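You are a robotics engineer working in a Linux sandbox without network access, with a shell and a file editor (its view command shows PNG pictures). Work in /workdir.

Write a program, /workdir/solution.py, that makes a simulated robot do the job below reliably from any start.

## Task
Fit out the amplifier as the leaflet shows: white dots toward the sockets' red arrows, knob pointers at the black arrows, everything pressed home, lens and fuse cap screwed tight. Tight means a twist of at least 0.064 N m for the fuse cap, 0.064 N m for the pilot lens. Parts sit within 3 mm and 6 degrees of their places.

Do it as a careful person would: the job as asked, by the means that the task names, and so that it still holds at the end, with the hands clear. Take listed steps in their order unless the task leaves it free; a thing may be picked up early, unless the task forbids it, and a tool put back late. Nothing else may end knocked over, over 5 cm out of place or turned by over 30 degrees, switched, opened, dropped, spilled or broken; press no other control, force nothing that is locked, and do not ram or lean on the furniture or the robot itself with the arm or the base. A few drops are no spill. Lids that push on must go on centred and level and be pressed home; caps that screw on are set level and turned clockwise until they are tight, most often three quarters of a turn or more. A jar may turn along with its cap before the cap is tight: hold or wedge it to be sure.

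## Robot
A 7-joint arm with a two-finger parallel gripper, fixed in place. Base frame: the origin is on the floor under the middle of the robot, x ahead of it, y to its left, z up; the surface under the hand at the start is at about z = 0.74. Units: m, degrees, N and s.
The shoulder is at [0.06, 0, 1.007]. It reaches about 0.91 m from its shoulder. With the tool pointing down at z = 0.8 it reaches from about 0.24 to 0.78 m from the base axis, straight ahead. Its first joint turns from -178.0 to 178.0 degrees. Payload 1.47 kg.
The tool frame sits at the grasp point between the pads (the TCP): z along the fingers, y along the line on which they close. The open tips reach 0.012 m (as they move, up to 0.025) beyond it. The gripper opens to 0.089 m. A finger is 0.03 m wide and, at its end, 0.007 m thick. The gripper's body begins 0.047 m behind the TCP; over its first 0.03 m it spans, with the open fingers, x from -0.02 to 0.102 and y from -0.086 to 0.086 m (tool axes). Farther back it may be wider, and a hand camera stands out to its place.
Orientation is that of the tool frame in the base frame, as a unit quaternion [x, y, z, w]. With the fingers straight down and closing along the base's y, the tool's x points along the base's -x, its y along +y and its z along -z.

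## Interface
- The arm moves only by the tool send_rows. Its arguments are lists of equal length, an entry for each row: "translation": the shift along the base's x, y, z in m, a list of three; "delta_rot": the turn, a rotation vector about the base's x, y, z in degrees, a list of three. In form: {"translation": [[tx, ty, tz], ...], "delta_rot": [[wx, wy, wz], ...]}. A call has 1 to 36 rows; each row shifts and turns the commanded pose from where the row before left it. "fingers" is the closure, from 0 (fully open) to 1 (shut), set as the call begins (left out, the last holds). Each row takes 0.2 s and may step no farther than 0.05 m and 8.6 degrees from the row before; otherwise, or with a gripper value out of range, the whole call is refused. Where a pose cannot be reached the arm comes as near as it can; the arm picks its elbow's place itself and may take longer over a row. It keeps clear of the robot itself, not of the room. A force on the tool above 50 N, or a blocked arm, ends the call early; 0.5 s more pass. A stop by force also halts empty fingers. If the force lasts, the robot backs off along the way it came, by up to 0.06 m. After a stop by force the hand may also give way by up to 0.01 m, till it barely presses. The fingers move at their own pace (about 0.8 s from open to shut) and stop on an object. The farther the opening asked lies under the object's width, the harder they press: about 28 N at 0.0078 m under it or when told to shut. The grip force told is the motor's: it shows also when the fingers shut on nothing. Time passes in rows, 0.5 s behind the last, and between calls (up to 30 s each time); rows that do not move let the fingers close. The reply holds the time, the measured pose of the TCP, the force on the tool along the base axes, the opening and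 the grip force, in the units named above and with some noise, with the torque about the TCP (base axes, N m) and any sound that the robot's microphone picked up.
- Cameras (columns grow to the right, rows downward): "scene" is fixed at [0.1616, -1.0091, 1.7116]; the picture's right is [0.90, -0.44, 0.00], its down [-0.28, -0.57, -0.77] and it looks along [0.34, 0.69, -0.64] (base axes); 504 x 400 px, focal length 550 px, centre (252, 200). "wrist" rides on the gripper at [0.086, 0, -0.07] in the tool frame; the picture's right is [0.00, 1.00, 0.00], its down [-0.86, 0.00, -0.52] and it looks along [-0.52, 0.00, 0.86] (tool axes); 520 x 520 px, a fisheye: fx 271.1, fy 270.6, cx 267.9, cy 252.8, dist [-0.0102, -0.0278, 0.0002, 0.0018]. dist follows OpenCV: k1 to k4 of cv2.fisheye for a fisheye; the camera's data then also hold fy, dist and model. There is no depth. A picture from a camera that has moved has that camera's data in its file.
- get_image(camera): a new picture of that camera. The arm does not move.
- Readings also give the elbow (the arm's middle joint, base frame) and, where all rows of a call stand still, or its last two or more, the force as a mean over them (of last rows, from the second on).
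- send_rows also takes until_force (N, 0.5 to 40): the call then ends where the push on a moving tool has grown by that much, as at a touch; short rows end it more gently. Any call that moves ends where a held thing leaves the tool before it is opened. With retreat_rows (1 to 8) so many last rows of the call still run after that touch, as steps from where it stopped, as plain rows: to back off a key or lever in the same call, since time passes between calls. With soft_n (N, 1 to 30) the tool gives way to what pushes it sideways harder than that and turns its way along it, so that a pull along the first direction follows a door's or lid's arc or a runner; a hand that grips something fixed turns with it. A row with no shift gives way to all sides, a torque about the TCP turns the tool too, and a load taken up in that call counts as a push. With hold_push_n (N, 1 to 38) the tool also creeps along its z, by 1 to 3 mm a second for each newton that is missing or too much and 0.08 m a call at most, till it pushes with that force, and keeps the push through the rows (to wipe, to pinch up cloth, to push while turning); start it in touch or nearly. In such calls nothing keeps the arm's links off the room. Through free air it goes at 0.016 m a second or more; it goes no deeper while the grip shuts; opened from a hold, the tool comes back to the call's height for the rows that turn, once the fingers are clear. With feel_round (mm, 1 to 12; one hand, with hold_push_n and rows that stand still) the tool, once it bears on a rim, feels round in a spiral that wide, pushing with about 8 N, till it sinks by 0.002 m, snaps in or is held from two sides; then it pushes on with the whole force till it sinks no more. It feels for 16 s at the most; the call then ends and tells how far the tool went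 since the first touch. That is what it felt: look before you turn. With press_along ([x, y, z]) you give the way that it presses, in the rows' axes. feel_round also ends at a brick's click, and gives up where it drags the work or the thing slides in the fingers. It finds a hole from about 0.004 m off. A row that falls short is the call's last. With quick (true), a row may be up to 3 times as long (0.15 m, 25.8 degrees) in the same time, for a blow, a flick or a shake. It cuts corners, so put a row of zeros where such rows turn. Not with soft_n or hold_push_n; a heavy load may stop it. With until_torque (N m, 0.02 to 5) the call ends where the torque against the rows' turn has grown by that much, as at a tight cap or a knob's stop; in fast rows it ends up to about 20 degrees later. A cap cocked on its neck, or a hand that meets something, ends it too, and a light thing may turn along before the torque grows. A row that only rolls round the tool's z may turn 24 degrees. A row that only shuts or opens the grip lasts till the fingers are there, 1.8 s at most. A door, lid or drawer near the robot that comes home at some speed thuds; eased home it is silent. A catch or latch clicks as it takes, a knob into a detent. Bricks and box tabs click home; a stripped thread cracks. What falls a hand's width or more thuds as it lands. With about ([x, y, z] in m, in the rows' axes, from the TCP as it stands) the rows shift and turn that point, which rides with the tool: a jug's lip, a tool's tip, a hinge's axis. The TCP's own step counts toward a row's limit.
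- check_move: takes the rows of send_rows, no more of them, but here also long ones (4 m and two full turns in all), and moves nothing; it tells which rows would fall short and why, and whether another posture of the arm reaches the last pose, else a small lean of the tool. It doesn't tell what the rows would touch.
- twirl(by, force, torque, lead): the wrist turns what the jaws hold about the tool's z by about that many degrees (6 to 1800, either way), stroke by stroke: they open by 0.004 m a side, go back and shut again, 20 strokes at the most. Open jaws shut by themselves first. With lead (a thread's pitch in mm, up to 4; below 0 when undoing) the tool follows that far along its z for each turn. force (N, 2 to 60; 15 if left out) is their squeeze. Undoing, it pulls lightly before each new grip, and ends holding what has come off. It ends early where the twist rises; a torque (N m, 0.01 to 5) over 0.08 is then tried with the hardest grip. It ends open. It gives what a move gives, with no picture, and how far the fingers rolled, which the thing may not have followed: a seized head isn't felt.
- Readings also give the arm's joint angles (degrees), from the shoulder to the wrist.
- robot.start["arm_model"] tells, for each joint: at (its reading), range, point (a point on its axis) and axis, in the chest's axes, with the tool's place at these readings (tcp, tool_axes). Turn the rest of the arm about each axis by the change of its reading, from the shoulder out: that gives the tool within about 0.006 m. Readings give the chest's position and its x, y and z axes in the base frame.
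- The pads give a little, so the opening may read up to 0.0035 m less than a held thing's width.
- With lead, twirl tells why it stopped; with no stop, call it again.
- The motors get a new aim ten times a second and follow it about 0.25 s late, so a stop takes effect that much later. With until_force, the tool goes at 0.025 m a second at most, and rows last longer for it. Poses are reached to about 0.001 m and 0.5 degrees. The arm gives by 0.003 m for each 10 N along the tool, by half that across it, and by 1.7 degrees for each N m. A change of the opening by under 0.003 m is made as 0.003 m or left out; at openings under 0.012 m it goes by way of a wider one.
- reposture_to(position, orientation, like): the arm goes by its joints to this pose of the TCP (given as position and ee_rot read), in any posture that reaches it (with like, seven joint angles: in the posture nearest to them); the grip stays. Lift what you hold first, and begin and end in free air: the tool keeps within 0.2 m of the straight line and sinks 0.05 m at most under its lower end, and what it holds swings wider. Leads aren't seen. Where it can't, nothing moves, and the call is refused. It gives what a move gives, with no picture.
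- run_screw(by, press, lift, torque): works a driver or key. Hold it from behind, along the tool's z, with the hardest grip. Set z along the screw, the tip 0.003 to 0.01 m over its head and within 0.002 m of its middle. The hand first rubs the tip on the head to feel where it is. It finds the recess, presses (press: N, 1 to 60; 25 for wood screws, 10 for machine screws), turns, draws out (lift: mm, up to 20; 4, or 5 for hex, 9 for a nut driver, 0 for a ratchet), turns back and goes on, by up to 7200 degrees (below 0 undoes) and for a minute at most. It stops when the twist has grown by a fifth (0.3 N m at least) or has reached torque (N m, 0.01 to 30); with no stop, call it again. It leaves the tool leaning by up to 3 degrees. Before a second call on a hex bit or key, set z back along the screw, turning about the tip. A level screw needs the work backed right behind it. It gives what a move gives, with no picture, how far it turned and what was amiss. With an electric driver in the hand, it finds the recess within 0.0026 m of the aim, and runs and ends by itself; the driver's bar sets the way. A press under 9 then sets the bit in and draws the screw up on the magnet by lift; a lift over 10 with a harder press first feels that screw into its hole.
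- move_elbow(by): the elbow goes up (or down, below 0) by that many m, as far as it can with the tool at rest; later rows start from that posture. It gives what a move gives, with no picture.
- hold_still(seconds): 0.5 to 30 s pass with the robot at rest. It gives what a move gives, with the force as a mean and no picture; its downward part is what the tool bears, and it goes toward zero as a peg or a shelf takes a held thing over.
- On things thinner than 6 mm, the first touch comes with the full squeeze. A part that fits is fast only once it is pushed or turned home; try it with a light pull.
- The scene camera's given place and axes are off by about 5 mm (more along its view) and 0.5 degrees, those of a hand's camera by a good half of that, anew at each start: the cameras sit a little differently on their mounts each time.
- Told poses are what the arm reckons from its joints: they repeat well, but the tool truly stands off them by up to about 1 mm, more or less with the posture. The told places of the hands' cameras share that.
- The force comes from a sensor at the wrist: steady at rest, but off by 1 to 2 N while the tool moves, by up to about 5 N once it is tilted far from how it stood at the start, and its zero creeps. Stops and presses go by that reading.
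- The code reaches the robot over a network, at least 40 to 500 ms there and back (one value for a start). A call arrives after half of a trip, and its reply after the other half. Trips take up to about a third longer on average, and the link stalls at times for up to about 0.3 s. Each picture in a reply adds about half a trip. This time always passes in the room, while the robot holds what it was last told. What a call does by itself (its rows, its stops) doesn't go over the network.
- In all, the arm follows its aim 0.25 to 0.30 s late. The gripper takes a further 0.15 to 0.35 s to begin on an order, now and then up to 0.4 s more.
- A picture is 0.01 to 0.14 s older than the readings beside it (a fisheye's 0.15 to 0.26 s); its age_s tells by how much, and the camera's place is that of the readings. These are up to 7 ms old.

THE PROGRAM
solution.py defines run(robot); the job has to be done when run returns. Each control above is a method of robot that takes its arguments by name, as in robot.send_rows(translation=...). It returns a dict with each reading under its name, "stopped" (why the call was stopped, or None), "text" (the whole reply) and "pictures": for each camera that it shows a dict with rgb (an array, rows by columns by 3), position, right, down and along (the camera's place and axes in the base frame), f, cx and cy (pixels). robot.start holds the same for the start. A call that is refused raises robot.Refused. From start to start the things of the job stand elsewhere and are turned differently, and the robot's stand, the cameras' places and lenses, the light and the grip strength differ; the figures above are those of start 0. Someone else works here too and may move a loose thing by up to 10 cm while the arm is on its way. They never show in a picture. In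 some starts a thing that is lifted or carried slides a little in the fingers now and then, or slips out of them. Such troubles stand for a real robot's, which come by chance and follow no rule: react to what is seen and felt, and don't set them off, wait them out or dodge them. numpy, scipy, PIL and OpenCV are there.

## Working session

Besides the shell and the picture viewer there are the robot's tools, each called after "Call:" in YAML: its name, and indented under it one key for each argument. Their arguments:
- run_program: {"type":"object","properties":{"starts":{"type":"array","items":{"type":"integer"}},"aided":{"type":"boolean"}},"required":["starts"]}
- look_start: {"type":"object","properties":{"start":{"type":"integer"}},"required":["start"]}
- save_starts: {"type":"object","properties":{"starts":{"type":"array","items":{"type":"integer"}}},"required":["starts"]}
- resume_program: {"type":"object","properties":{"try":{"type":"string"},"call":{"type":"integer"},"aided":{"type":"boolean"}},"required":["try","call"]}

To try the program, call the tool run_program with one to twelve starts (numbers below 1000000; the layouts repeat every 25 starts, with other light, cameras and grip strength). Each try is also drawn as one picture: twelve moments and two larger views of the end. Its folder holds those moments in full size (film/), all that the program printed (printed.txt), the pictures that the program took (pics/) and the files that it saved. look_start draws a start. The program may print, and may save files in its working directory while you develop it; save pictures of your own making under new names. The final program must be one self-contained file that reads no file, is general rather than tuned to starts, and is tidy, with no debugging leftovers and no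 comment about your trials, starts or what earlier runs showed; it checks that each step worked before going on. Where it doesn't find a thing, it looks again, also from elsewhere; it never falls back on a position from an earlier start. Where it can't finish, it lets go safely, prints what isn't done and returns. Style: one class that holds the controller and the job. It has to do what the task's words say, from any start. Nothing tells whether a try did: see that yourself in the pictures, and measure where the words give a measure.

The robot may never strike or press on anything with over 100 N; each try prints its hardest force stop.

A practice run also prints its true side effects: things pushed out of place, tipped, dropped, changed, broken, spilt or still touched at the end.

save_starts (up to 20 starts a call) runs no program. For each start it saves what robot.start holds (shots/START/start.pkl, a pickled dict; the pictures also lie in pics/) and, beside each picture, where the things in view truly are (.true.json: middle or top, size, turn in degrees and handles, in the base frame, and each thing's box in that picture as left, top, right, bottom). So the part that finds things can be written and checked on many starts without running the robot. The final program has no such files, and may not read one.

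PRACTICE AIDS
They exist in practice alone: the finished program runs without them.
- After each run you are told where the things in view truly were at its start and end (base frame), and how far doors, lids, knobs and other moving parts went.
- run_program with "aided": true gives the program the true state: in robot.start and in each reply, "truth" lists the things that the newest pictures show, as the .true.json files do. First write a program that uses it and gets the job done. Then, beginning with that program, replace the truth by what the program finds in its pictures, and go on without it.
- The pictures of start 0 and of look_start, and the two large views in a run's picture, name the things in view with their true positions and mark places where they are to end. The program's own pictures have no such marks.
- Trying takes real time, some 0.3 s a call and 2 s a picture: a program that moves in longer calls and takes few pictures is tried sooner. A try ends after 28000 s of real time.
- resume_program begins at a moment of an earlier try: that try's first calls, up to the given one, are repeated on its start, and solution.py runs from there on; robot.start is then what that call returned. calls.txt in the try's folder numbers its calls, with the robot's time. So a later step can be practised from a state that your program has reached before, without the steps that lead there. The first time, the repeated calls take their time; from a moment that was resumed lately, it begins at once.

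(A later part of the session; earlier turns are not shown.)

View /workdir/tmp/a.png

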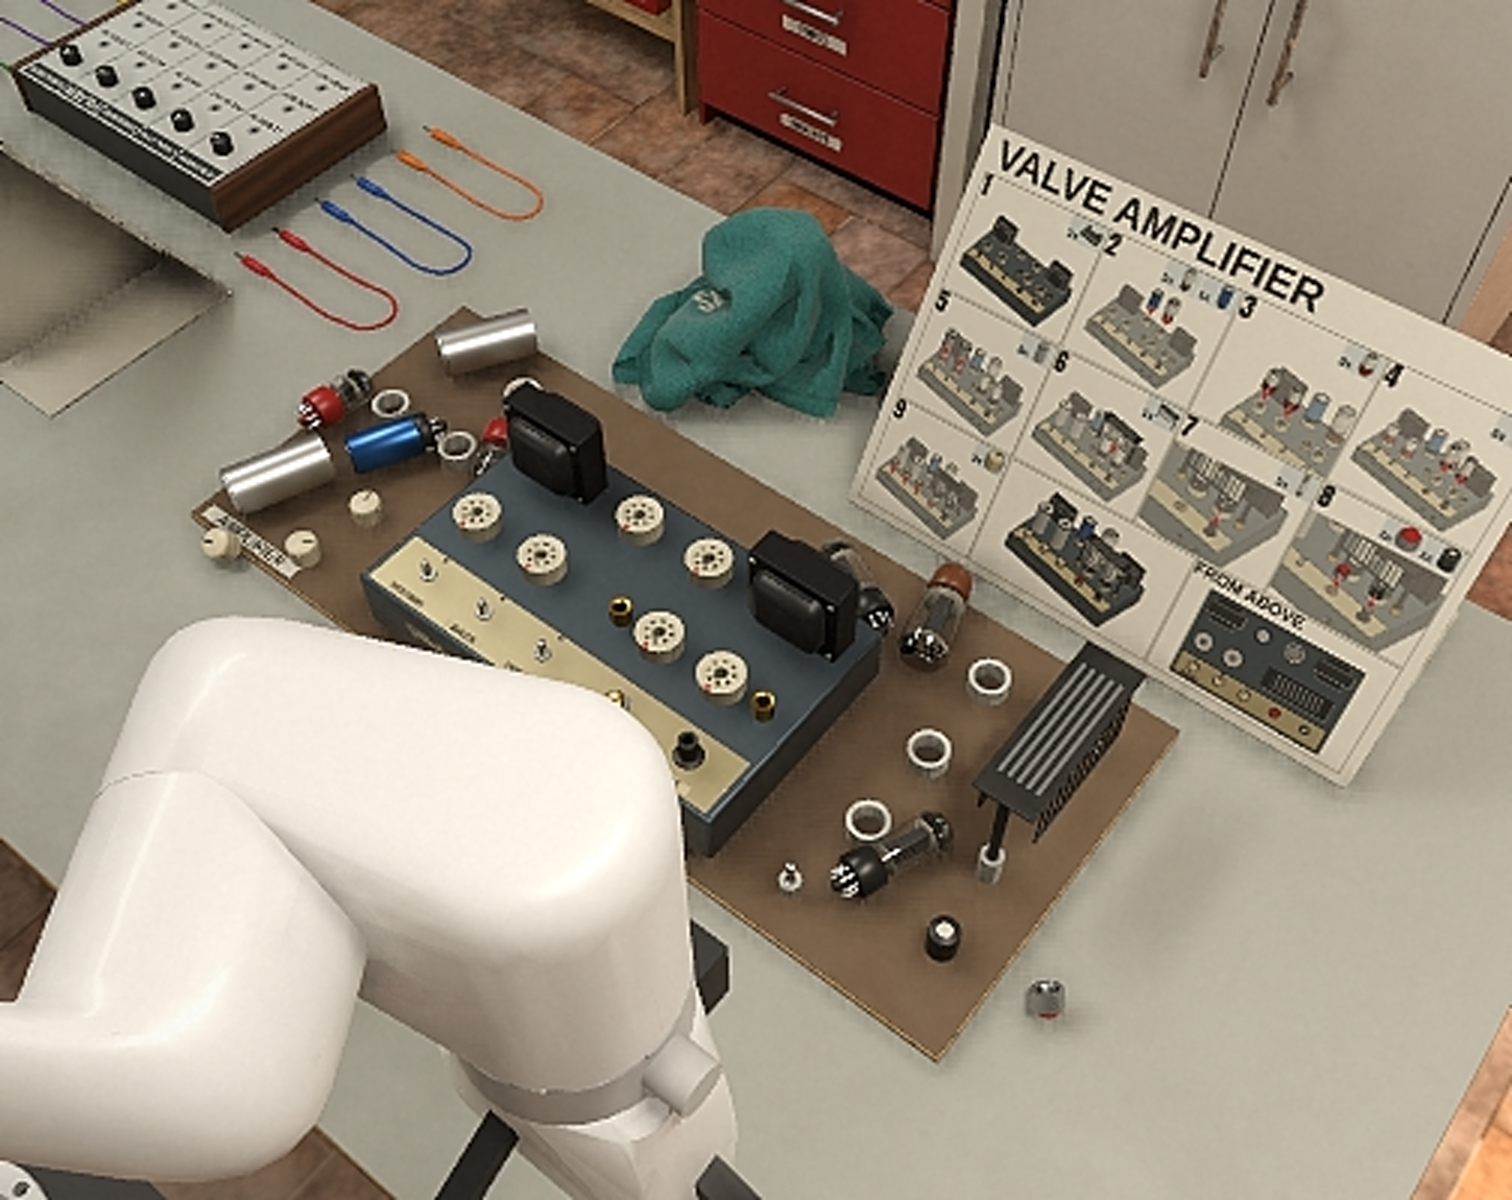

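```bash
cd /workdir
cat > solution.py <<'E'
import numpy as np, pickle, time
from scipy.spatial.transform import Rotation as Rot

DOWN = np.array([[-1.,0,0],[0,1,0],[0,0,-1]])
CAM_P = np.array([0.086,0,-0.07])
def rz(a): return Rot.from_euler('z',a,degrees=True).as_matrix()
def ry(a): return Rot.from_euler('y',a,degrees=True).as_matrix()
class X:
    def __init__(s,robot):
        s.r=robot; s.last=robot.start; s.log=[]
    def pose(s):
        return np.array(s.last['position']), Rot.from_quat(s.last['ee_rot']).as_matrix()
    def go(s,p,R,**k):
        p0,R0=s.pose()
        w=Rot.from_matrix(R@R0.T).as_rotvec(degrees=True); d=np.array(p)-p0
        n=int(max(1,np.ceil(np.linalg.norm(d)/0.04),np.ceil(np.linalg.norm(w)/8)))
        t=time.time()
        s.last=s.r.send_rows(translation=[list(d/n)]*n,delta_rot=[list(w/n)]*n,**k)
        p1,R1=s.pose()
        print('go',np.round(p,3),'err',np.round((p1-p)*1000,1),np.round(Rot.from_matrix(R1@R.T).magnitude()*57.3,2),s.last['stopped'],list(s.last.get('pictures',{})),round(time.time()-t,2))
    def snap(s,name):
        t=time.time()
        o=s.r.get_image(camera='wrist')
        print(name,o.keys(),time.time()-t)
        s.log.append((name,dict(o),dict(s.last)))
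def run(robot):
    x=X(robot)
    print(robot.start['text'])
    x.go([0.45,-0.02,1.05],DOWN)
    print(x.last['text']); print(x.last.keys())
    # leaflet
    R=ry(-30)@DOWN
    for i,(y,z) in enumerate([(-0.2,1.0),(-0.12,1.0),(-0.3,1.0)]):
        x.go([0.70,y,z],R); x.snap('leaf%d'%i)
    R=ry(-15)@DOWN
    for i,(y,z) in enumerate([(-0.3,0.93),(-0.2,0.93),(-0.12,0.93)]):
        x.go([0.69,y,z],R); x.snap('leafl%d'%i)
    x.go([0.6,-0.02,1.0],DOWN)
    R=ry(31)@DOWN
    for i,y in enumerate([-0.3,-0.12,-0.02,0.08,0.25]):
        x.go([0.61,y,0.95],R); x.snap('top%d'%i)
    for i,y in enumerate([0.08,-0.02,-0.12]):
        x.go([0.58,y,0.90],DOWN); x.snap('low%d'%i)
    x.go([0.5,-0.02,1.05],DOWN)
    pickle.dump(x.log,open('log.pkl','wb'))
E
```

```text
(no output)
```

Call:
run_program:
  starts: [0]
  aided: true

```text
start 0: the program ran to its end; ended at 32 s after 31 calls; force stops 0; side effects: none; picture: runs/004_start0/film.png
truly, at the start (base frame, m): plug-in capacitor middle [0.704, 0.145, 0.765], turned 27.0 degrees; rectifier valve middle [0.696, 0.062, 0.766], turned 23.0 degrees; preamp valve middle [0.756, 0.225, 0.762], turned -95.0 degrees; preamp valve middle [0.658, 0.264, 0.763], turned -31.0 degrees; power valve middle [0.706, -0.017, 0.763], turned 64.0 degrees; power valve middle [0.555, -0.245, 0.794], turned -80.0 degrees; valve shield middle [0.524, 0.308, 0.768], turned 122.0 degrees; valve shield middle [0.674, 0.337, 0.766], turned 123.0 degrees; valve guard middle [0.686, -0.322, 0.77], turned -60.0 degrees; fuse cap middle [0.526, -0.304, 0.76], turned 91.0 degrees; pilot lens middle [0.515, -0.381, 0.753], turned -43.0 degrees; pointer knob middle [0.55, 0.19, 0.756], turned -65.0 degrees; pointer knob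 middle [0.492, 0.19, 0.756], turned -130.0 degrees; pointer knob middle [0.492, 0.245, 0.756], turned -80.0 degrees; amplifier chassis middle [0.565, -0.02, 0.809], turned -90.0 degrees; brown kit board middle [0.605, -0.02, 0.757], turned -90.0 degrees
truly, at the end (base frame, m): cartridge fuse middle [0.49, -0.23, 0.764], turned -90.0 degrees; plug-in capacitor middle [0.704, 0.145, 0.765], turned 27.0 degrees; rectifier valve middle [0.696, 0.062, 0.766], turned 23.0 degrees; preamp valve middle [0.756, 0.225, 0.762], turned -95.0 degrees; preamp valve middle [0.658, 0.264, 0.763], turned -31.0 degrees; power valve middle [0.706, -0.017, 0.763], turned 64.0 degrees; power valve middle [0.555, -0.245, 0.794], turned -80.0 degrees; valve shield middle [0.524, 0.308, 0.768], turned 122.0 degrees; valve shield middle [0.674, 0.337, 0.766], turned 123.0 degrees; valve guard middle [0.686, -0.322, 0.77], turned -60.0 degrees; fuse cap middle [0.526, -0.304, 0.76], turned 91.0 degrees; pilot lens middle [0.515, -0.381, 0.753], turned -43.0 degrees; pointer knob middle [0.55, 0.19, 0.756], turned -65.0 degrees; pointer knob middle [0.492, 0.19, 0.756], turned -130.0 degrees; pointer knob middle [0.492, 0.245, 0.756], turned -80.0 degrees; amplifier chassis middle [0.565, -0.02, 0.809], turned -90.0 degrees
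-0.0001, 0.0, 1.007]
chest axes: [[1.0, 0.0, 0.0], [0.0, 1.0, 0.0], [0.0, 0.0, 1.0]]
dict_keys(['stopped', 'text', 'clock', 'position', 'ee_rot', 'force', 'moment', 'grip_width', 'finger_force', 'joint angles', 'elbow', "joints allow a turn about the tool's z of", 'chest position', 'chest axes', 'truth', 'pictures'])
go [ 0.7 -0.2  1. ] err [0.  1.  0.4] 0.41 None [] 1.87
leaf0 dict_keys(['stopped', 'text', 'taken', 'truth', 'pictures']) 1.1343622207641602
go [ 0.7  -0.12  1.  ] err [ 0.  -0.5 -0.1] 0.26 None [] 0.82
leaf1 dict_keys(['stopped', 'text', 'taken', 'truth', 'pictures']) 0.8415439128875732
go [ 0.7 -0.3  1. ] err [-0.1  0.5  1.2] 0.46 None [] 1.38
leaf2 dict_keys(['stopped', 'text', 'taken', 'truth', 'pictures']) 0.7431681156158447
go [ 0.69 -0.3   0.93] err [ 3.1  0.5 20. ] 4.59 None [] 1.01
leafl0 dict_keys(['stopped', 'text', 'taken', 'truth', 'pictures']) 0.7876877784729004
go [ 0.69 -0.2   0.93] err [-0.5 -0.5 -0.8] 0.35 None [] 1.13
leafl1 dict_keys(['stopped', 'text', 'taken', 'truth', 'pictures']) 0.8712782859802246
go [ 0.69 -0.12  0.93] err [-0.2  0.8  0.5] 0.13 None [] 1.11
leafl2 dict_keys(['stopped', 'text', 'taken', 'truth', 'pictures']) 1.0454943180084229
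go [ 0.6  -0.02  1.  ] err [ 0.6 -0.8  0. ] 0.34 None [] 1.21
go [ 0.61 -0.3   0.95] err [-3.6 97.  16.7] 10.61 None [] 1.49
top0 dict_keys(['stopped', 'text', 'taken', 'truth', 'pictures']) 1.1116626262664795
go [ 0.61 -0.12  0.95] err [-2.2 -8.7  1.2] 1.47 None [] 1.22
top1 dict_keys(['stopped', 'text', 'taken', 'truth', 'pictures']) 0.901005744934082
go [ 0.61 -0.02  0.95] err [-0.6 -0.3 -0.2] 0.19 None [] 1.1
top2 dict_keys(['stopped', 'text', 'taken', 'truth', 'pictures']) 0.8847854137420654
go [0.61 0.08 0.95] err [-0.5 -0.5  0.3] 0.19 None [] 1.11
top3 dict_keys(['stopped', 'text', 'taken', 'truth', 'pictures']) 0.9219801425933838
go [0.61 0.25 0.95] err [-1.40e+00 -1.47e+02  1.00e-01] 0.42 None [] 1.43
top4 dict_keys(['stopped', 'text', 'taken', 'truth', 'pictures']) 0.7770438194274902
go [0.58 0.08 0.9 ] err [-0.6 -0.1  1.3] 0.58 None [] 1.26
low0 dict_keys(['stopped', 'text', 'taken', 'truth', 'pictures']) 0.8987789154052734
go [ 0.58 -0.02  0.9 ] err [ 0.   0.4 -1. ] 0.38 None [] 1.1
low1 dict_keys(['stopped', 'text', 'taken', 'truth', 'pictures']) 0.9731333255767822
go [ 0.58 -0.12  0.9 ] err [ 0.1 -1.6  0. ] 0.2 None [] 1.19
low2 dict_keys(['stopped', 'text', 'taken', 'truth', 'pictures']) 0.8321661949157715
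go [ 0.5  -0.02  1.05] err [0.2 1.1 0.3] 0.28 None [] 1.5
```

```bash
cd /workdir; ls runs/004_start0 runs/004_start0/pics runs/004_start0/film; head -c 3000 runs/004_start0/printed.txt; cat runs/004_start0/calls.txt | head -20 | cut -c1-250; python3 -c "
import pickle,cv2,numpy as np
L=pickle.load(open('runs/004_start0/log.pkl','rb'))
for n,o,l in L:
    print(n,l['joint angles'],l['text'][:200].replace('\n',' | '))
    cv2.imwrite('tmp/%s.png'%n,cv2.resize(o['pictures']['wrist']['rgb'][::-1,::-1,::-1],None,fx=2.5,fy=2.5,interpolation=cv2.INTER_CUBIC))
print(L[0][1]['text'],L[0][1]['taken'])
print(L[8][1]['truth'])
"
```

```text
runs/004_start0:
calls.txt
film
film.png
log.pkl
pics
printed.txt
solution.py

runs/004_start0/film:
00_0s.png
01_5s.png
02_5s.png
03_11s.png
04_11s.png
05_16s.png
06_16s.png
07_22s.png
08_22s.png
09_28s.png
10_28s.png
11_32s.png

runs/004_start0/pics:
000_scene.json
000_scene.png
000_wrist.json
000_wrist.png
003_wrist.json
003_wrist.png
006_wrist.json
006_wrist.png
008_wrist.json
008_wrist.png
010_wrist.json
010_wrist.png
013_wrist.json
013_wrist.png
015_wrist.json
015_wrist.png
019_wrist.json
019_wrist.png
021_wrist.json
021_wrist.png
023_wrist.json
023_wrist.png
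026_wrist.json
026_wrist.png
028_wrist.json
028_wrist.png
030_wrist.json
030_wrist.png
033_wrist.json
033_wrist.png
035_wrist.json
035_wrist.png
clock: 0.0
position: [0.4228, 0.0476, 1.0519]
ee_rot: [0.0, 1.0, 0.002, 0.0]
force: [0.0, 0.2, 0.0]
moment: [-0.02, 0.01, 0.0]
grip_width: 0.0887
finger_force: 0.1
joint angles: [81.7, -45.2, -51.9, 122.3, -33.8, 89.6, -140.0]
elbow: [0.074, -0.1891, 1.2359]
chest position: [-0.0001, 0.0, 1.007]
chest axes: [[1.0, -0.0002, 0.0], [0.0002, 1.0, 0.0], [0.0, 0.0, 1.0]]
go [ 0.45 -0.02  1.05] err [-0.7 -0.5 -0.2] 0.38 None [] 0.81
clock: 1.1
position: [0.4493, -0.0205, 1.0498]
ee_rot: [-0.001, 1.0, 0.003, -0.001]
force: [0.0, 0.5, 0.1]
moment: [-0.07, 0.0, 0.01]
grip_width: 0.0887
finger_force: 0.1
joint angles: [79.5, -46.5, -57.7, 118.1, -37.5, 90.9, -148.8]
elbow: [0.0681, -0.198, 1.2289]
joints allow a turn about the tool's z of: [350.0, -50.0]
chest position: [-0.0001, 0.0, 1.007]
chest axes: [[1.0, 0.0, 0.0], [0.0, 1.0, 0.0], [0.0, 0.0, 1.0]]
dict_keys(['stopped', 'text', 'clock', 'position', 'ee_rot', 'force', 'moment', 'grip_width', 'finger_force', 'joint angles', 'elbow', "joints allow a turn about the tool's z of", 'chest position', 'chest axes', 'truth', 'pictures'])
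go [ 0.7 -0.2  1. ] err [0.  1.  0.4] 0.41 None [] 1.87
leaf0 dict_keys(['stopped', 'text', 'taken', 'truth', 'pictures']) 1.1343622207641602
go [ 0.7  -0.12  1.  ] err [ 0.  -0.5 -0.1] 0.26 None [] 0.82
leaf1 dict_keys(['stopped', 'text', 'taken', 'truth', 'pictures']) 0.8415439128875732
go [ 0.7 -0.3  1. ] err [-0.1  0.5  1.2] 0.46 None [] 1.38
leaf2 dict_keys(['stopped', 'text', 'taken', 'truth', 'pictures']) 0.7431681156158447
go [ 0.69 -0.3   0.93] err [ 3.1  0.5 20. ] 4.59 None [] 1.01
leafl0 dict_keys(['stopped', 'text', 'taken', 'truth', 'pictures']) 0.7876877784729004
go [ 0.69 -0.2   0.93] err [-0.5 -0.5 -0.8] 0.35 None [] 1.13
leafl1 dict_keys(['stopped', 'text', 'taken', 'truth', 'pictures']) 0.8712782859802246
go [ 0.69 -0.12  0.93] err [-0.2  0.8  0.5] 0.13 None [] 1.11
leafl2 dict_keys(['stopped', 'text', 'taken', 'truth', 'pictures']) 1.0454943180084229
go [ 0.6  -0.02  1.  ] err [ 0.6 -0.8  0. ] 0.34 None [] 1.21
go [ 0.61 -0.3   0.95] err [-3.6 97.  16.7] 10.61 None [] 1.49
top0 dict_keys(['stopped', 'text', 'taken', 'truth', 'pictures']) 1.1116626262664795
go [ 0.61 -0.12  0.95] err [-2.2 -8.7  1.2] 1.47 None [] 1.22
top1 dict_keys(['stopped', 'text', 'taken', 'truth', 'pictures']) 0.901005744934082
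go [ 0.61 -0.02  0.95] err [-0.6 -0.3 -0.2] 0.19 None [] 1.1
top2 dict_keys(['stopped', 'text', 'taken', 'truth', 'pictures']) 0.8847854137420654
go [0.61 0.08 0.95] err [-0.5 -0.5  0.3] 0.19 None [] 1.11
top3 dict_keys(['stopped', 'text', 'taken', 'truth', 'pictures']) 0.9219801425933838
go [0.61 0.25 0.95] err [-1.40e+00 -1.47e+02  1.00e-01] 0.42 None [] 1.43
top4 dict_keys(['stopped', 'text', 'taken', 'truth', 'pictures']) 0.7770438194274902
go [0.58 0.08 0.9 ] err [-0.6 -0.1  1.3] 0.58 None [] 1.26
low0 dict_keys(['stopped', 'text', 'taken', 'truth', 'pictures']) 0.8987789154052734
go [ 0.58 -0.02  0.9 ] err [ 0.   0.4 -1. ] 0.38 None [] 1.1
low1 dict_keys(['s1 1.1 s send_rows
2 3.6 s send_rows
3 3.9 s get_image
4 5.1 s send_rows
5 5.3 s get_image
6 7.2 s send_rows
7 7.4 s get_image
8 8.8 s send_rows
9 9.1 s get_image
10 10.5 s send_rows
11 10.8 s get_image
12 12.2 s send_rows
13 12.4 s get_image
14 14.1 s send_rows
15 16.2 s send_rows
16 16.4 s get_image
17 18.1 s send_rows
18 18.4 s get_image
19 19.8 s send_rows
20 20.1 s get_image
leaf0 [102.0, -57.5, -93.0, 93.2, -65.9, 56.7, -163.9] clock: 3.6 | position: [0.7, -0.199, 1.0004] | ee_rot: [0.002, 0.966, -0.003, 0.259] | force: [0.0, -0.5, 0.2] | moment: [0.05, 0.04, 0.02] | grip_width: 0.0887 | finger_force: 0.2 | joint angles: [102.0, -57.5, -9
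leaf1 [104.9, -53.8, -92.4, 99.1, -67.3, 55.0, -154.4] clock: 5.1 | position: [0.7, -0.1205, 0.9999] | ee_rot: [0.0, 0.966, -0.002, 0.26] | force: [0.1, -0.2, -0.4] | moment: [0.02, 0.01, 0.0] | grip_width: 0.0887 | finger_force: 0.1 | joint angles: [104.9, -53.8, -92.
leaf2 [102.7, -71.6, -84.5, 79.4, -74.6, 68.7, -175.8] clock: 7.2 | position: [0.6999, -0.2995, 1.0012] | ee_rot: [-0.002, 0.966, 0.003, 0.257] | force: [0.0, 0.4, 0.7] | moment: [-0.03, 0.05, -0.03] | grip_width: 0.0887 | finger_force: 0.0 | joint angles: [102.7, -71.
leafl0 [110.0, -83.2, -74.5, 73.4, -89.5, 87.3, -175.5] clock: 8.8 | position: [0.6931, -0.2995, 0.95] | ee_rot: [0.0, 0.985, -0.002, 0.17] | force: [0.0, -0.2, 0.2] | moment: [0.03, 0.04, 0.01] | grip_width: 0.0887 | finger_force: 0.0 | joint angles: [110.0, -83.2, -74
leafl1 [112.6, -82.8, -76.2, 83.3, -88.8, 90.2, -162.8] clock: 10.5 | position: [0.6895, -0.2005, 0.9292] | ee_rot: [0.003, 0.992, 0.0, 0.13] | force: [0.2, 0.2, 0.1] | moment: [-0.03, 0.06, 0.0] | grip_width: 0.0887 | finger_force: 0.1 | joint angles: [112.6, -82.8, -7
leafl2 [116.0, -82.0, -76.3, 89.4, -88.7, 90.3, -153.5] clock: 12.2 | position: [0.6898, -0.1192, 0.9305] | ee_rot: [-0.001, 0.992, 0.0, 0.13] | force: [0.1, 0.0, -0.3] | moment: [0.02, 0.02, 0.0] | grip_width: 0.0887 | finger_force: 0.1 | joint angles: [116.0, -82.0, -
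top0 [137.4, -75.6, -72.2, 44.4, -90.4, 133.0, -175.5] clock: 16.2 | position: [0.6064, -0.203, 0.9667] | ee_rot: [-0.001, 0.984, 0.001, -0.177] | force: [0.0, 0.1, 0.0] | moment: [-0.02, -0.01, 0.01] | grip_width: 0.0887 | finger_force: 0.1 | joint angles: [137.4, -75
top1 [154.8, -74.5, -78.3, 27.0, -91.1, 138.5, -175.9] clock: 18.1 | position: [0.6078, -0.1287, 0.9512] | ee_rot: [0.002, 0.967, 0.0, -0.255] | force: [-0.6, 0.2, -0.2] | moment: [-0.03, -0.11, 0.01] | grip_width: 0.0887 | finger_force: 0.0 | joint angles: [154.8, -74
top2 [159.0, -76.6, -74.6, 34.5, -83.8, 139.3, -158.9] clock: 19.8 | position: [0.6094, -0.0203, 0.9498] | ee_rot: [0.0, 0.964, -0.001, -0.266] | force: [-0.6, -0.1, -0.2] | moment: [0.01, -0.1, 0.02] | grip_width: 0.0887 | finger_force: 0.1 | joint angles: [159.0, -76
top3 [171.3, -75.8, -75.4, 27.5, -81.6, 137.7, -152.0] clock: 21.5 | position: [0.6095, 0.0795, 0.9503] | ee_rot: [0.0, 0.964, -0.001, -0.266] | force: [-0.5, -0.4, -0.4] | moment: [0.04, -0.06, -0.01] | grip_width: 0.0887 | finger_force: 0.1 | joint angles: [171.3, -7
top4 [174.6, -73.3, -86.8, 24.7, -71.4, 134.6, -152.0] clock: 23.8 | position: [0.6086, 0.103, 0.9501] | ee_rot: [0.0, 0.965, -0.001, -0.264] | force: [-0.5, -0.1, -0.1] | moment: [0.0, -0.09, 0.01] | grip_width: 0.0887 | finger_force: 0.1 | joint angles: [174.6, -73.3
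low0 [127.3, -84.7, -73.4, 104.3, -80.9, 104.3, -126.1] clock: 25.8 | position: [0.5794, 0.0799, 0.9013] | ee_rot: [0.003, 1.0, 0.001, 0.004] | force: [-0.3, -0.2, 0.3] | moment: [0.03, -0.04, 0.01] | grip_width: 0.0887 | finger_force: 0.1 | joint angles: [127.3, -84.7,
low1 [116.7, -86.7, -72.2, 104.7, -81.9, 106.6, -136.9] clock: 27.5 | position: [0.58, -0.0196, 0.899] | ee_rot: [-0.001, 1.0, -0.001, -0.003] | force: [-0.4, 0.2, 0.0] | moment: [-0.04, -0.07, 0.0] | grip_width: 0.0887 | finger_force: 0.1 | joint angles: [116.7, -86.7,
low2 [107.9, -86.9, -72.1, 101.8, -83.2, 106.9, -149.0] clock: 29.4 | position: [0.5801, -0.1216, 0.9] | ee_rot: [-0.001, 1.0, -0.001, -0.001] | force: [0.0, -0.1, 0.2] | moment: [0.02, -0.01, 0.0] | grip_width: 0.0887 | finger_force: 0.0 | joint angles: [107.9, -86.9, 
taken 
[{'name': 'cartridge fuse', 'centre': [0.49, -0.23, 0.764], 'size': [0.006, 0.006, 0.032], 'yaw': -90.0, 'tilt': 0, 'foot_top_z': [0.748, 0.78]}, {'name': 'plug-in capacitor', 'centre': [0.704, 0.145, 0.765], 'size': [0.033, 0.033, 0.08], 'yaw': 27.0, 'tilt': 90, 'foot_top_z': [0.745, 0.784]}, {'name': 'rectifier valve', 'centre': [0.696, 0.062, 0.766], 'size': [0.038, 0.038, 0.099], 'yaw': 23.0, 'tilt': 86, 'foot_top_z': [0.739, 0.792]}, {'name': 'preamp valve', 'centre': [0.756, 0.225, 0.762], 'size': [0.031, 0.031, 0.07], 'yaw': -95.0, 'tilt': 90, 'foot_top_z': [0.743, 0.781]}, {'name': 'preamp valve', 'centre': [0.658, 0.264, 0.763], 'size': [0.031, 0.031, 0.07], 'yaw': -31.0, 'tilt': 93, 'foot_top_z': [0.743, 0.783]}, {'name': 'power valve', 'centre': [0.706, -0.017, 0.763], 'size': [0.031, 0.031, 0.09], 'yaw': 64.0, 'tilt': 91, 'foot_top_z': [0.744, 0.782]}, {'name': 'power valve', 'centre': [0.555, -0.245, 0.794], 'size': [0.031, 0.031, 0.09], 'yaw': -80.0, 'tilt':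 0, 'foot_top_z': [0.749, 0.839]}, {'name': 'valve shield', 'centre': [0.524, 0.308, 0.768], 'size': [0.039, 0.039, 0.078], 'yaw': 122.0, 'tilt': 90, 'foot_top_z': [0.746, 0.789]}, {'name': 'valve shield', 'centre': [0.674, 0.337, 0.766], 'size': [0.039, 0.039, 0.078], 'yaw': 123.0, 'tilt': 101, 'foot_top_z': [0.737, 0.795]}, {'name': 'valve guard', 'centre': [0.686, -0.322, 0.77], 'size': [0.136, 0.044, 0.101], 'yaw': -60.0, 'tilt': 90, 'foot_top_z': [0.748, 0.792]}, {'name': 'fuse cap', 'centre': [0.526, -0.304, 0.76], 'size': [0.021, 0.021, 0.024], 'yaw': 91.0, 'tilt': 0, 'foot_top_z': [0.748, 0.772]}, {'name': 'pilot lens', 'centre': [0.515, -0.381, 0.753], 'size': [0.021, 0.021, 0.019], 'yaw': -43.0, 'tilt': 27, 'foot_top_z': [0.738, 0.768]}, {'name': 'pointer knob', 'centre': [0.55, 0.19, 0.756], 'size': [0.023, 0.023, 0.017], 'yaw': -65.0, 'tilt': 0, 'foot_top_z': [0.748, 0.765]}, {'name': 'pointer knob', 'centre': [0.492, 0.19, 0.756], 'size': [0.023, 0.023, 0.017], 'yaw': -130.0, 'tilt': 0, 'foot_top_z': [0.748, 0.765]}, {'name': 'pointer knob', 'centre': [0.492, 0.245, 0.756], 'size': [0.023, 0.023, 0.017], 'yaw': -80.0, 'tilt': 0, 'foot_top_z': [0.748, 0.765]}, {'name': 'amplifier chassis', 'centre': [0.565, -0.02, 0.809], 'size': [0.32, 0.19, 0.122], 'yaw': -90.0, 'tilt': 0, 'foot_top_z': [0.748, 0.87]}]
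```

View /workdir/tmp/leaf0.png

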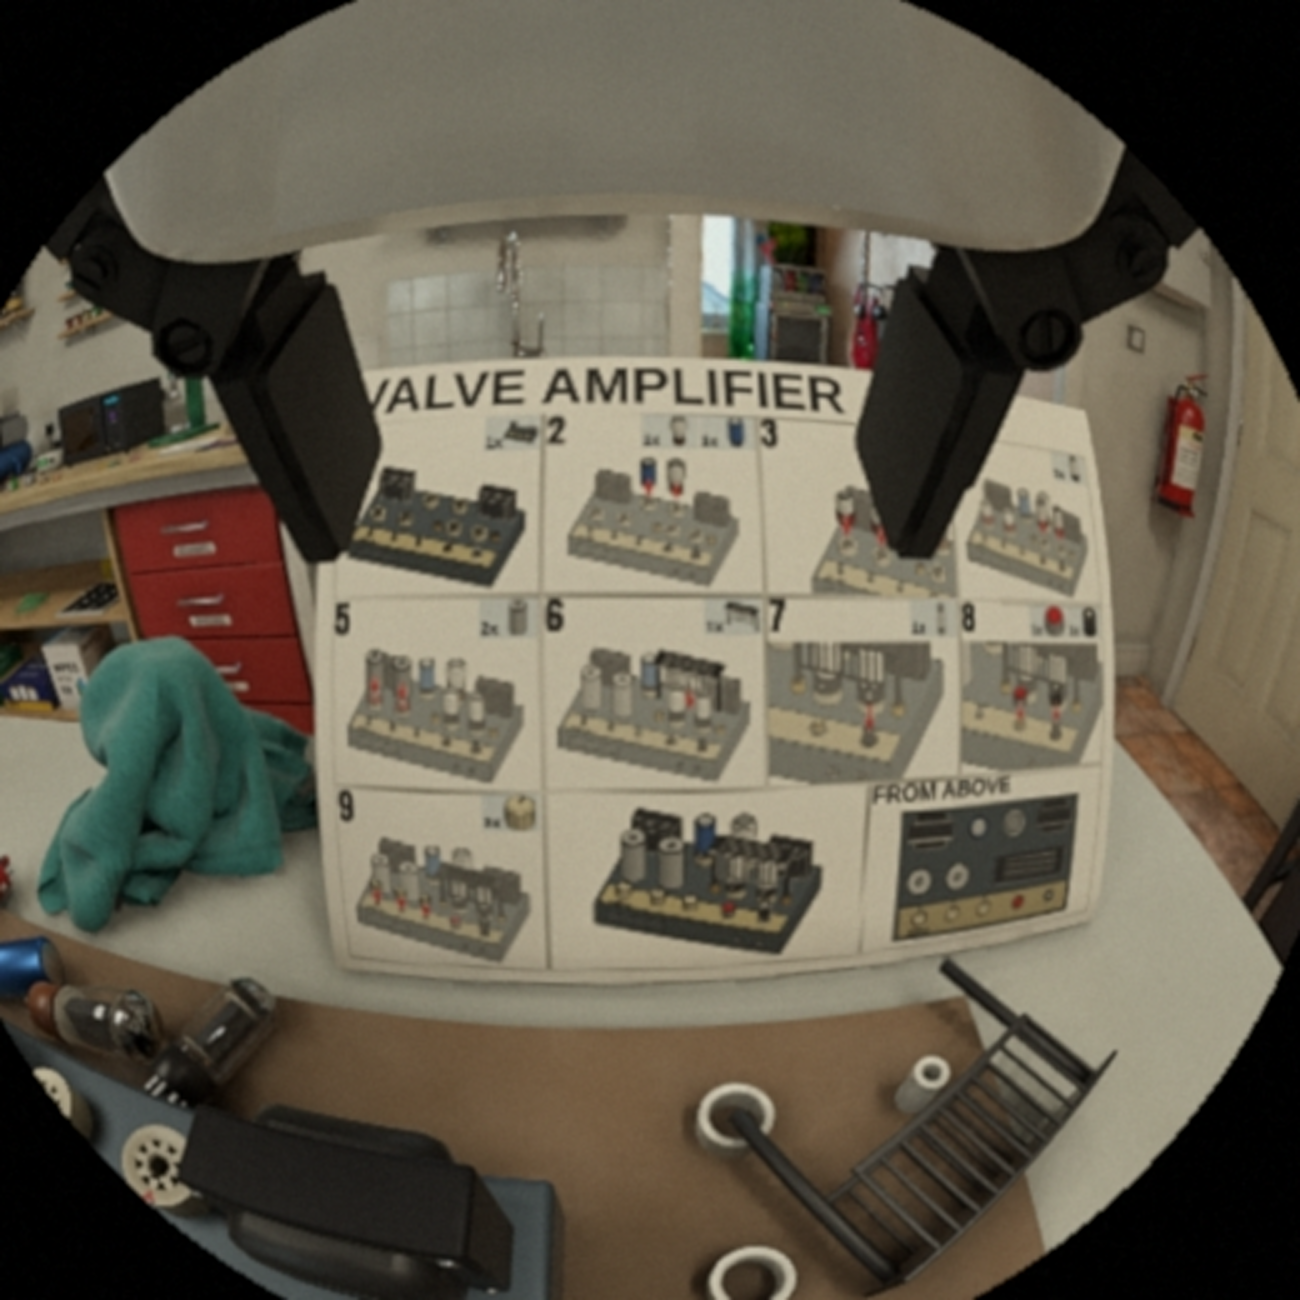

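View /workdir/tmp/low1.png

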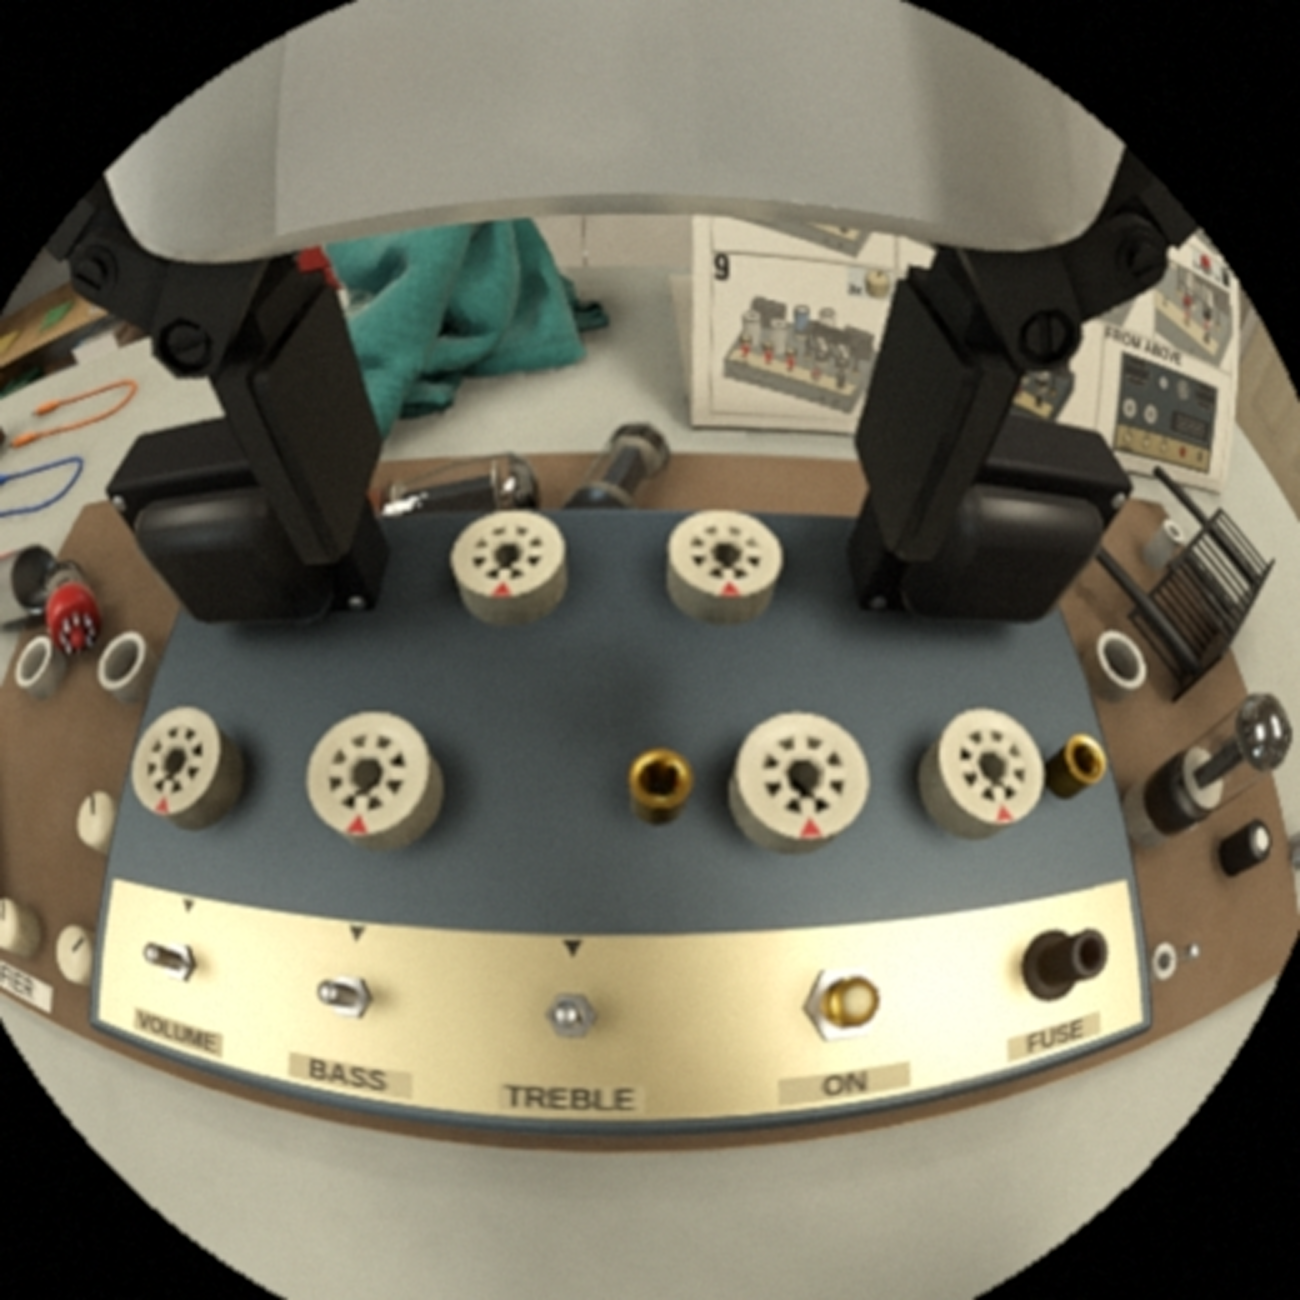

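```bash
cd /workdir; python3 -c "
import cv2,numpy as np
a=cv2.imread('tmp/leafl1.png')[200:900,200:1150]
b=cv2.imread('tmp/leafl0.png')[200:900,200:1150]
cv2.imwrite('tmp/a.png',np.hstack([a,b]))
"
```

```text
(no output)
```

View /workdir/tmp/a.png

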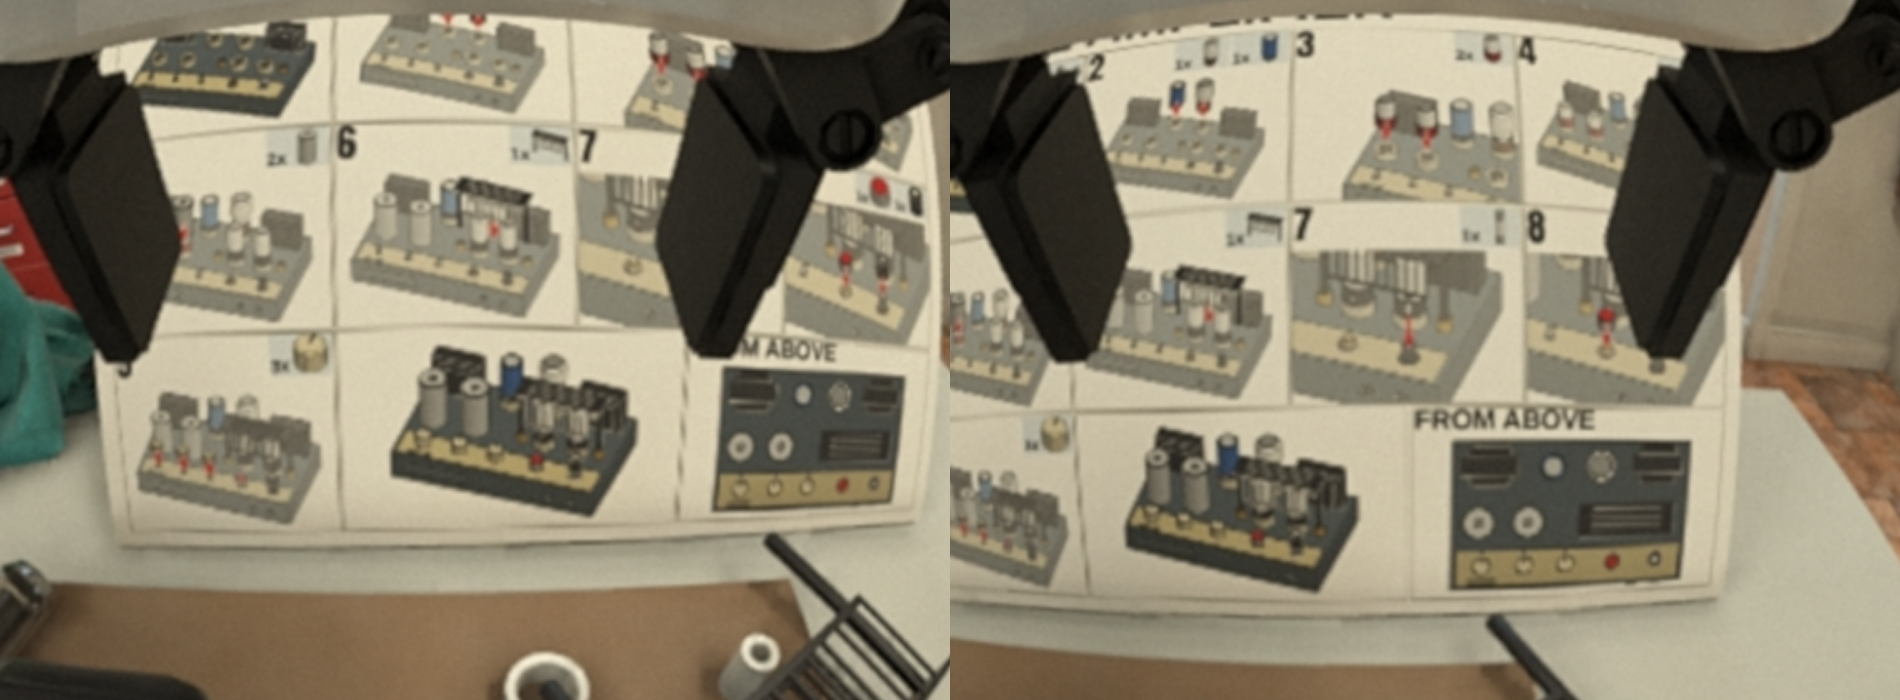

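View /workdir/runs/004_start0/film.png

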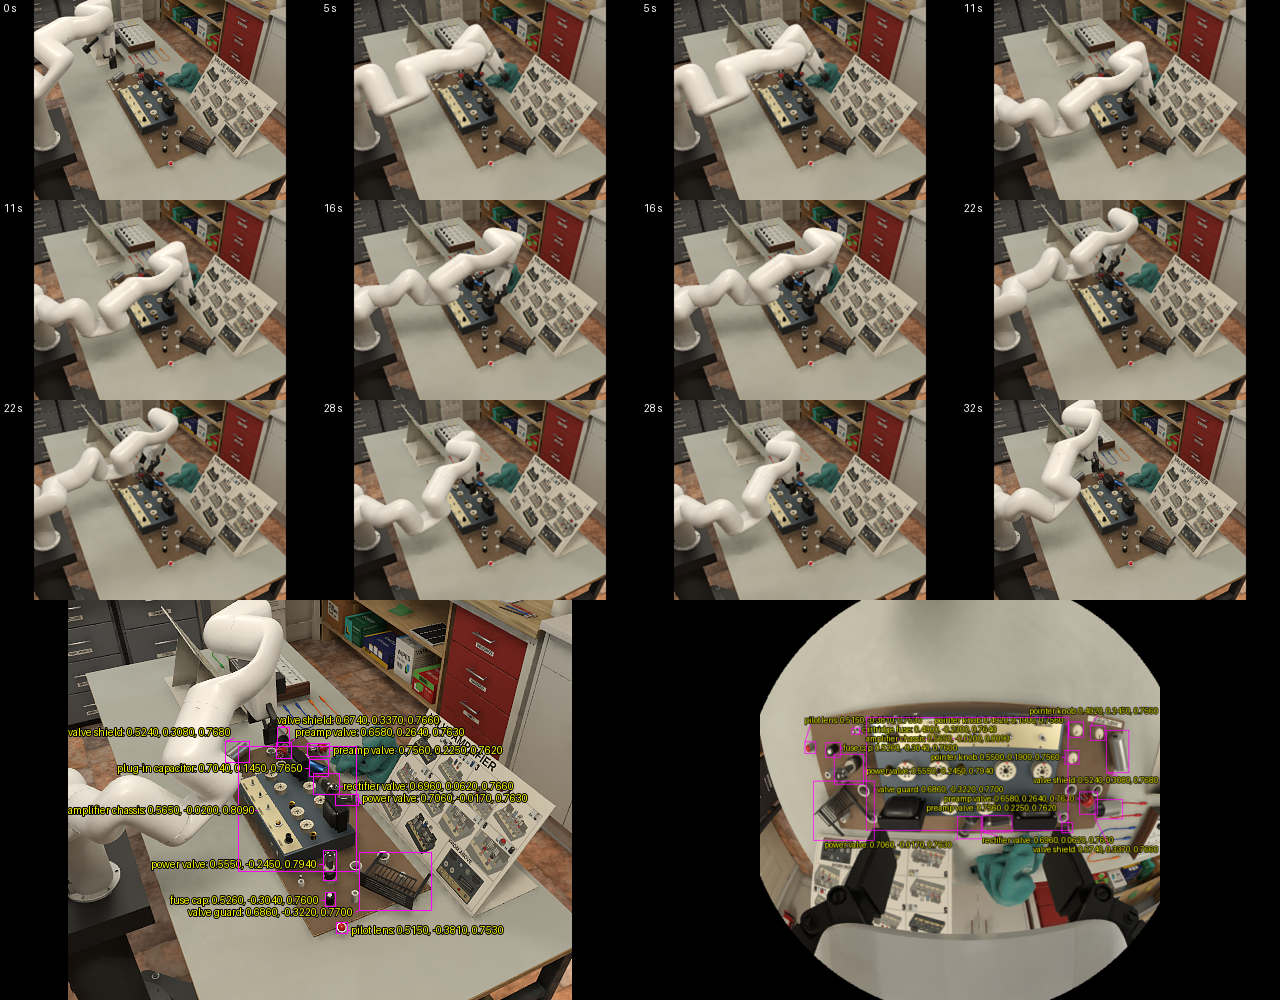

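```bash
cd /workdir; python3 - <<'E'
import pickle,cv2,numpy as np,json,sys
ims=[]
for s in range(13,25):
    d=pickle.load(open(f'shots/{s}/start.pkl','rb'))
    im=d['pictures']['scene']['rgb'][:,:,::-1].copy()
    cv2.putText(im,str(s),(5,25),0,0.9,(0,255,255),2)
    ims.append(im)
cv2.imwrite('tmp/sheet.png',np.vstack([np.hstack(ims[i*4:i*4+4]) for i in range(3)]))
names={}
for s in range(30):
    for c in ['scene','wrist']:
        for t in json.load(open('shots/%d/pics/000_%s.true.json'%(s,c)))['things']:
            if t['name'] in('amplifier leaflet','red patch lead') or (s in (14,15) and t['name'] in ('amplifier chassis','brown kit board')): print(s,t)
E
pip list 2>/dev/null | head -50; free -g; which gcc g++ cc clang
```

```text
14 {'name': 'amplifier leaflet', 'centre': [0.323, 0.304, 0.873], 'size': [0.42, 0.193, 0.265], 'yaw': 90.0, 'tilt': 0, 'foot_top_z': [0.74, 1.005], 'box': [158, 42, 308, 191]}
14 {'name': 'amplifier chassis', 'centre': [0.635, 0.02, 0.809], 'size': [0.32, 0.19, 0.122], 'yaw': 90.0, 'tilt': 0, 'foot_top_z': [0.748, 0.87], 'box': [158, 161, 323, 304]}
14 {'name': 'amplifier leaflet', 'centre': [0.323, 0.304, 0.873], 'size': [0.42, 0.193, 0.265], 'yaw': 90.0, 'tilt': 0, 'foot_top_z': [0.74, 1.005], 'box': [-21, 65, 557, 216]}
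14 {'name': 'amplifier chassis', 'centre': [0.635, 0.02, 0.809], 'size': [0.32, 0.19, 0.122], 'yaw': 90.0, 'tilt': 0, 'foot_top_z': [0.748, 0.87], 'box': [19, 257, 200, 358]}
15 {'name': 'amplifier chassis', 'centre': [0.491, -0.378, 0.809], 'size': [0.32, 0.19, 0.122], 'yaw': -135.0, 'tilt': 0, 'foot_top_z': [0.748, 0.87], 'box': [178, 138, 308, 258]}
15 {'name': 'brown kit board', 'centre': [0.52, -0.407, 0.757], 'size': [0.7, 0.3, 0.034], 'yaw': -135.0, 'tilt': 0, 'foot_top_z': [0.74, 0.774], 'box': [97, 135, 340, 325]}
15 {'name': 'amplifier chassis', 'centre': [0.491, -0.378, 0.809], 'size': [0.32, 0.19, 0.122], 'yaw': -135.0, 'tilt': 0, 'foot_top_z': [0.748, 0.87], 'box': [150, 213, 347, 391]}
15 {'name': 'brown kit board', 'centre': [0.52, -0.407, 0.757], 'size': [0.7, 0.3, 0.034], 'yaw': -135.0, 'tilt': 0, 'foot_top_z': [0.74, 0.774], 'box': [97, 121, 365, 388]}
23 {'name': 'red patch lead', 'centre': [0.701, 0.327, 0.742], 'corners': [[0.72, 0.279, 0.742], [0.722, 0.393, 0.745], [0.678, 0.393, 0.745], [0.687, 0.278, 0.742]], 'top_z': 0.745, 'box': [139, 98, 173, 123]}
23 {'name': 'red patch lead', 'centre': [0.701, 0.327, 0.742], 'corners': [[0.72, 0.279, 0.742], [0.722, 0.393, 0.745], [0.678, 0.393, 0.745], [0.687, 0.278, 0.742]], 'top_z': 0.745, 'box': [279, 265, 339, 288]}
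               total        used        free      shared  buff/cache   available
Mem:               3           0           3           0           0           3
Swap:              0           0           0which: no gcc in (/usr/local/sbin:/usr/local/bin:/usr/sbin:/usr/bin:/sbin:/bin)
which: no g++ in (/usr/local/sbin:/usr/local/bin:/usr/sbin:/usr/bin:/sbin:/bin)
which: no cc in (/usr/local/sbin:/usr/local/bin:/usr/sbin:/usr/bin:/sbin:/bin)
which: no clang in (/usr/local/sbin:/usr/local/bin:/usr/sbin:/usr/bin:/sbin:/bin)
```

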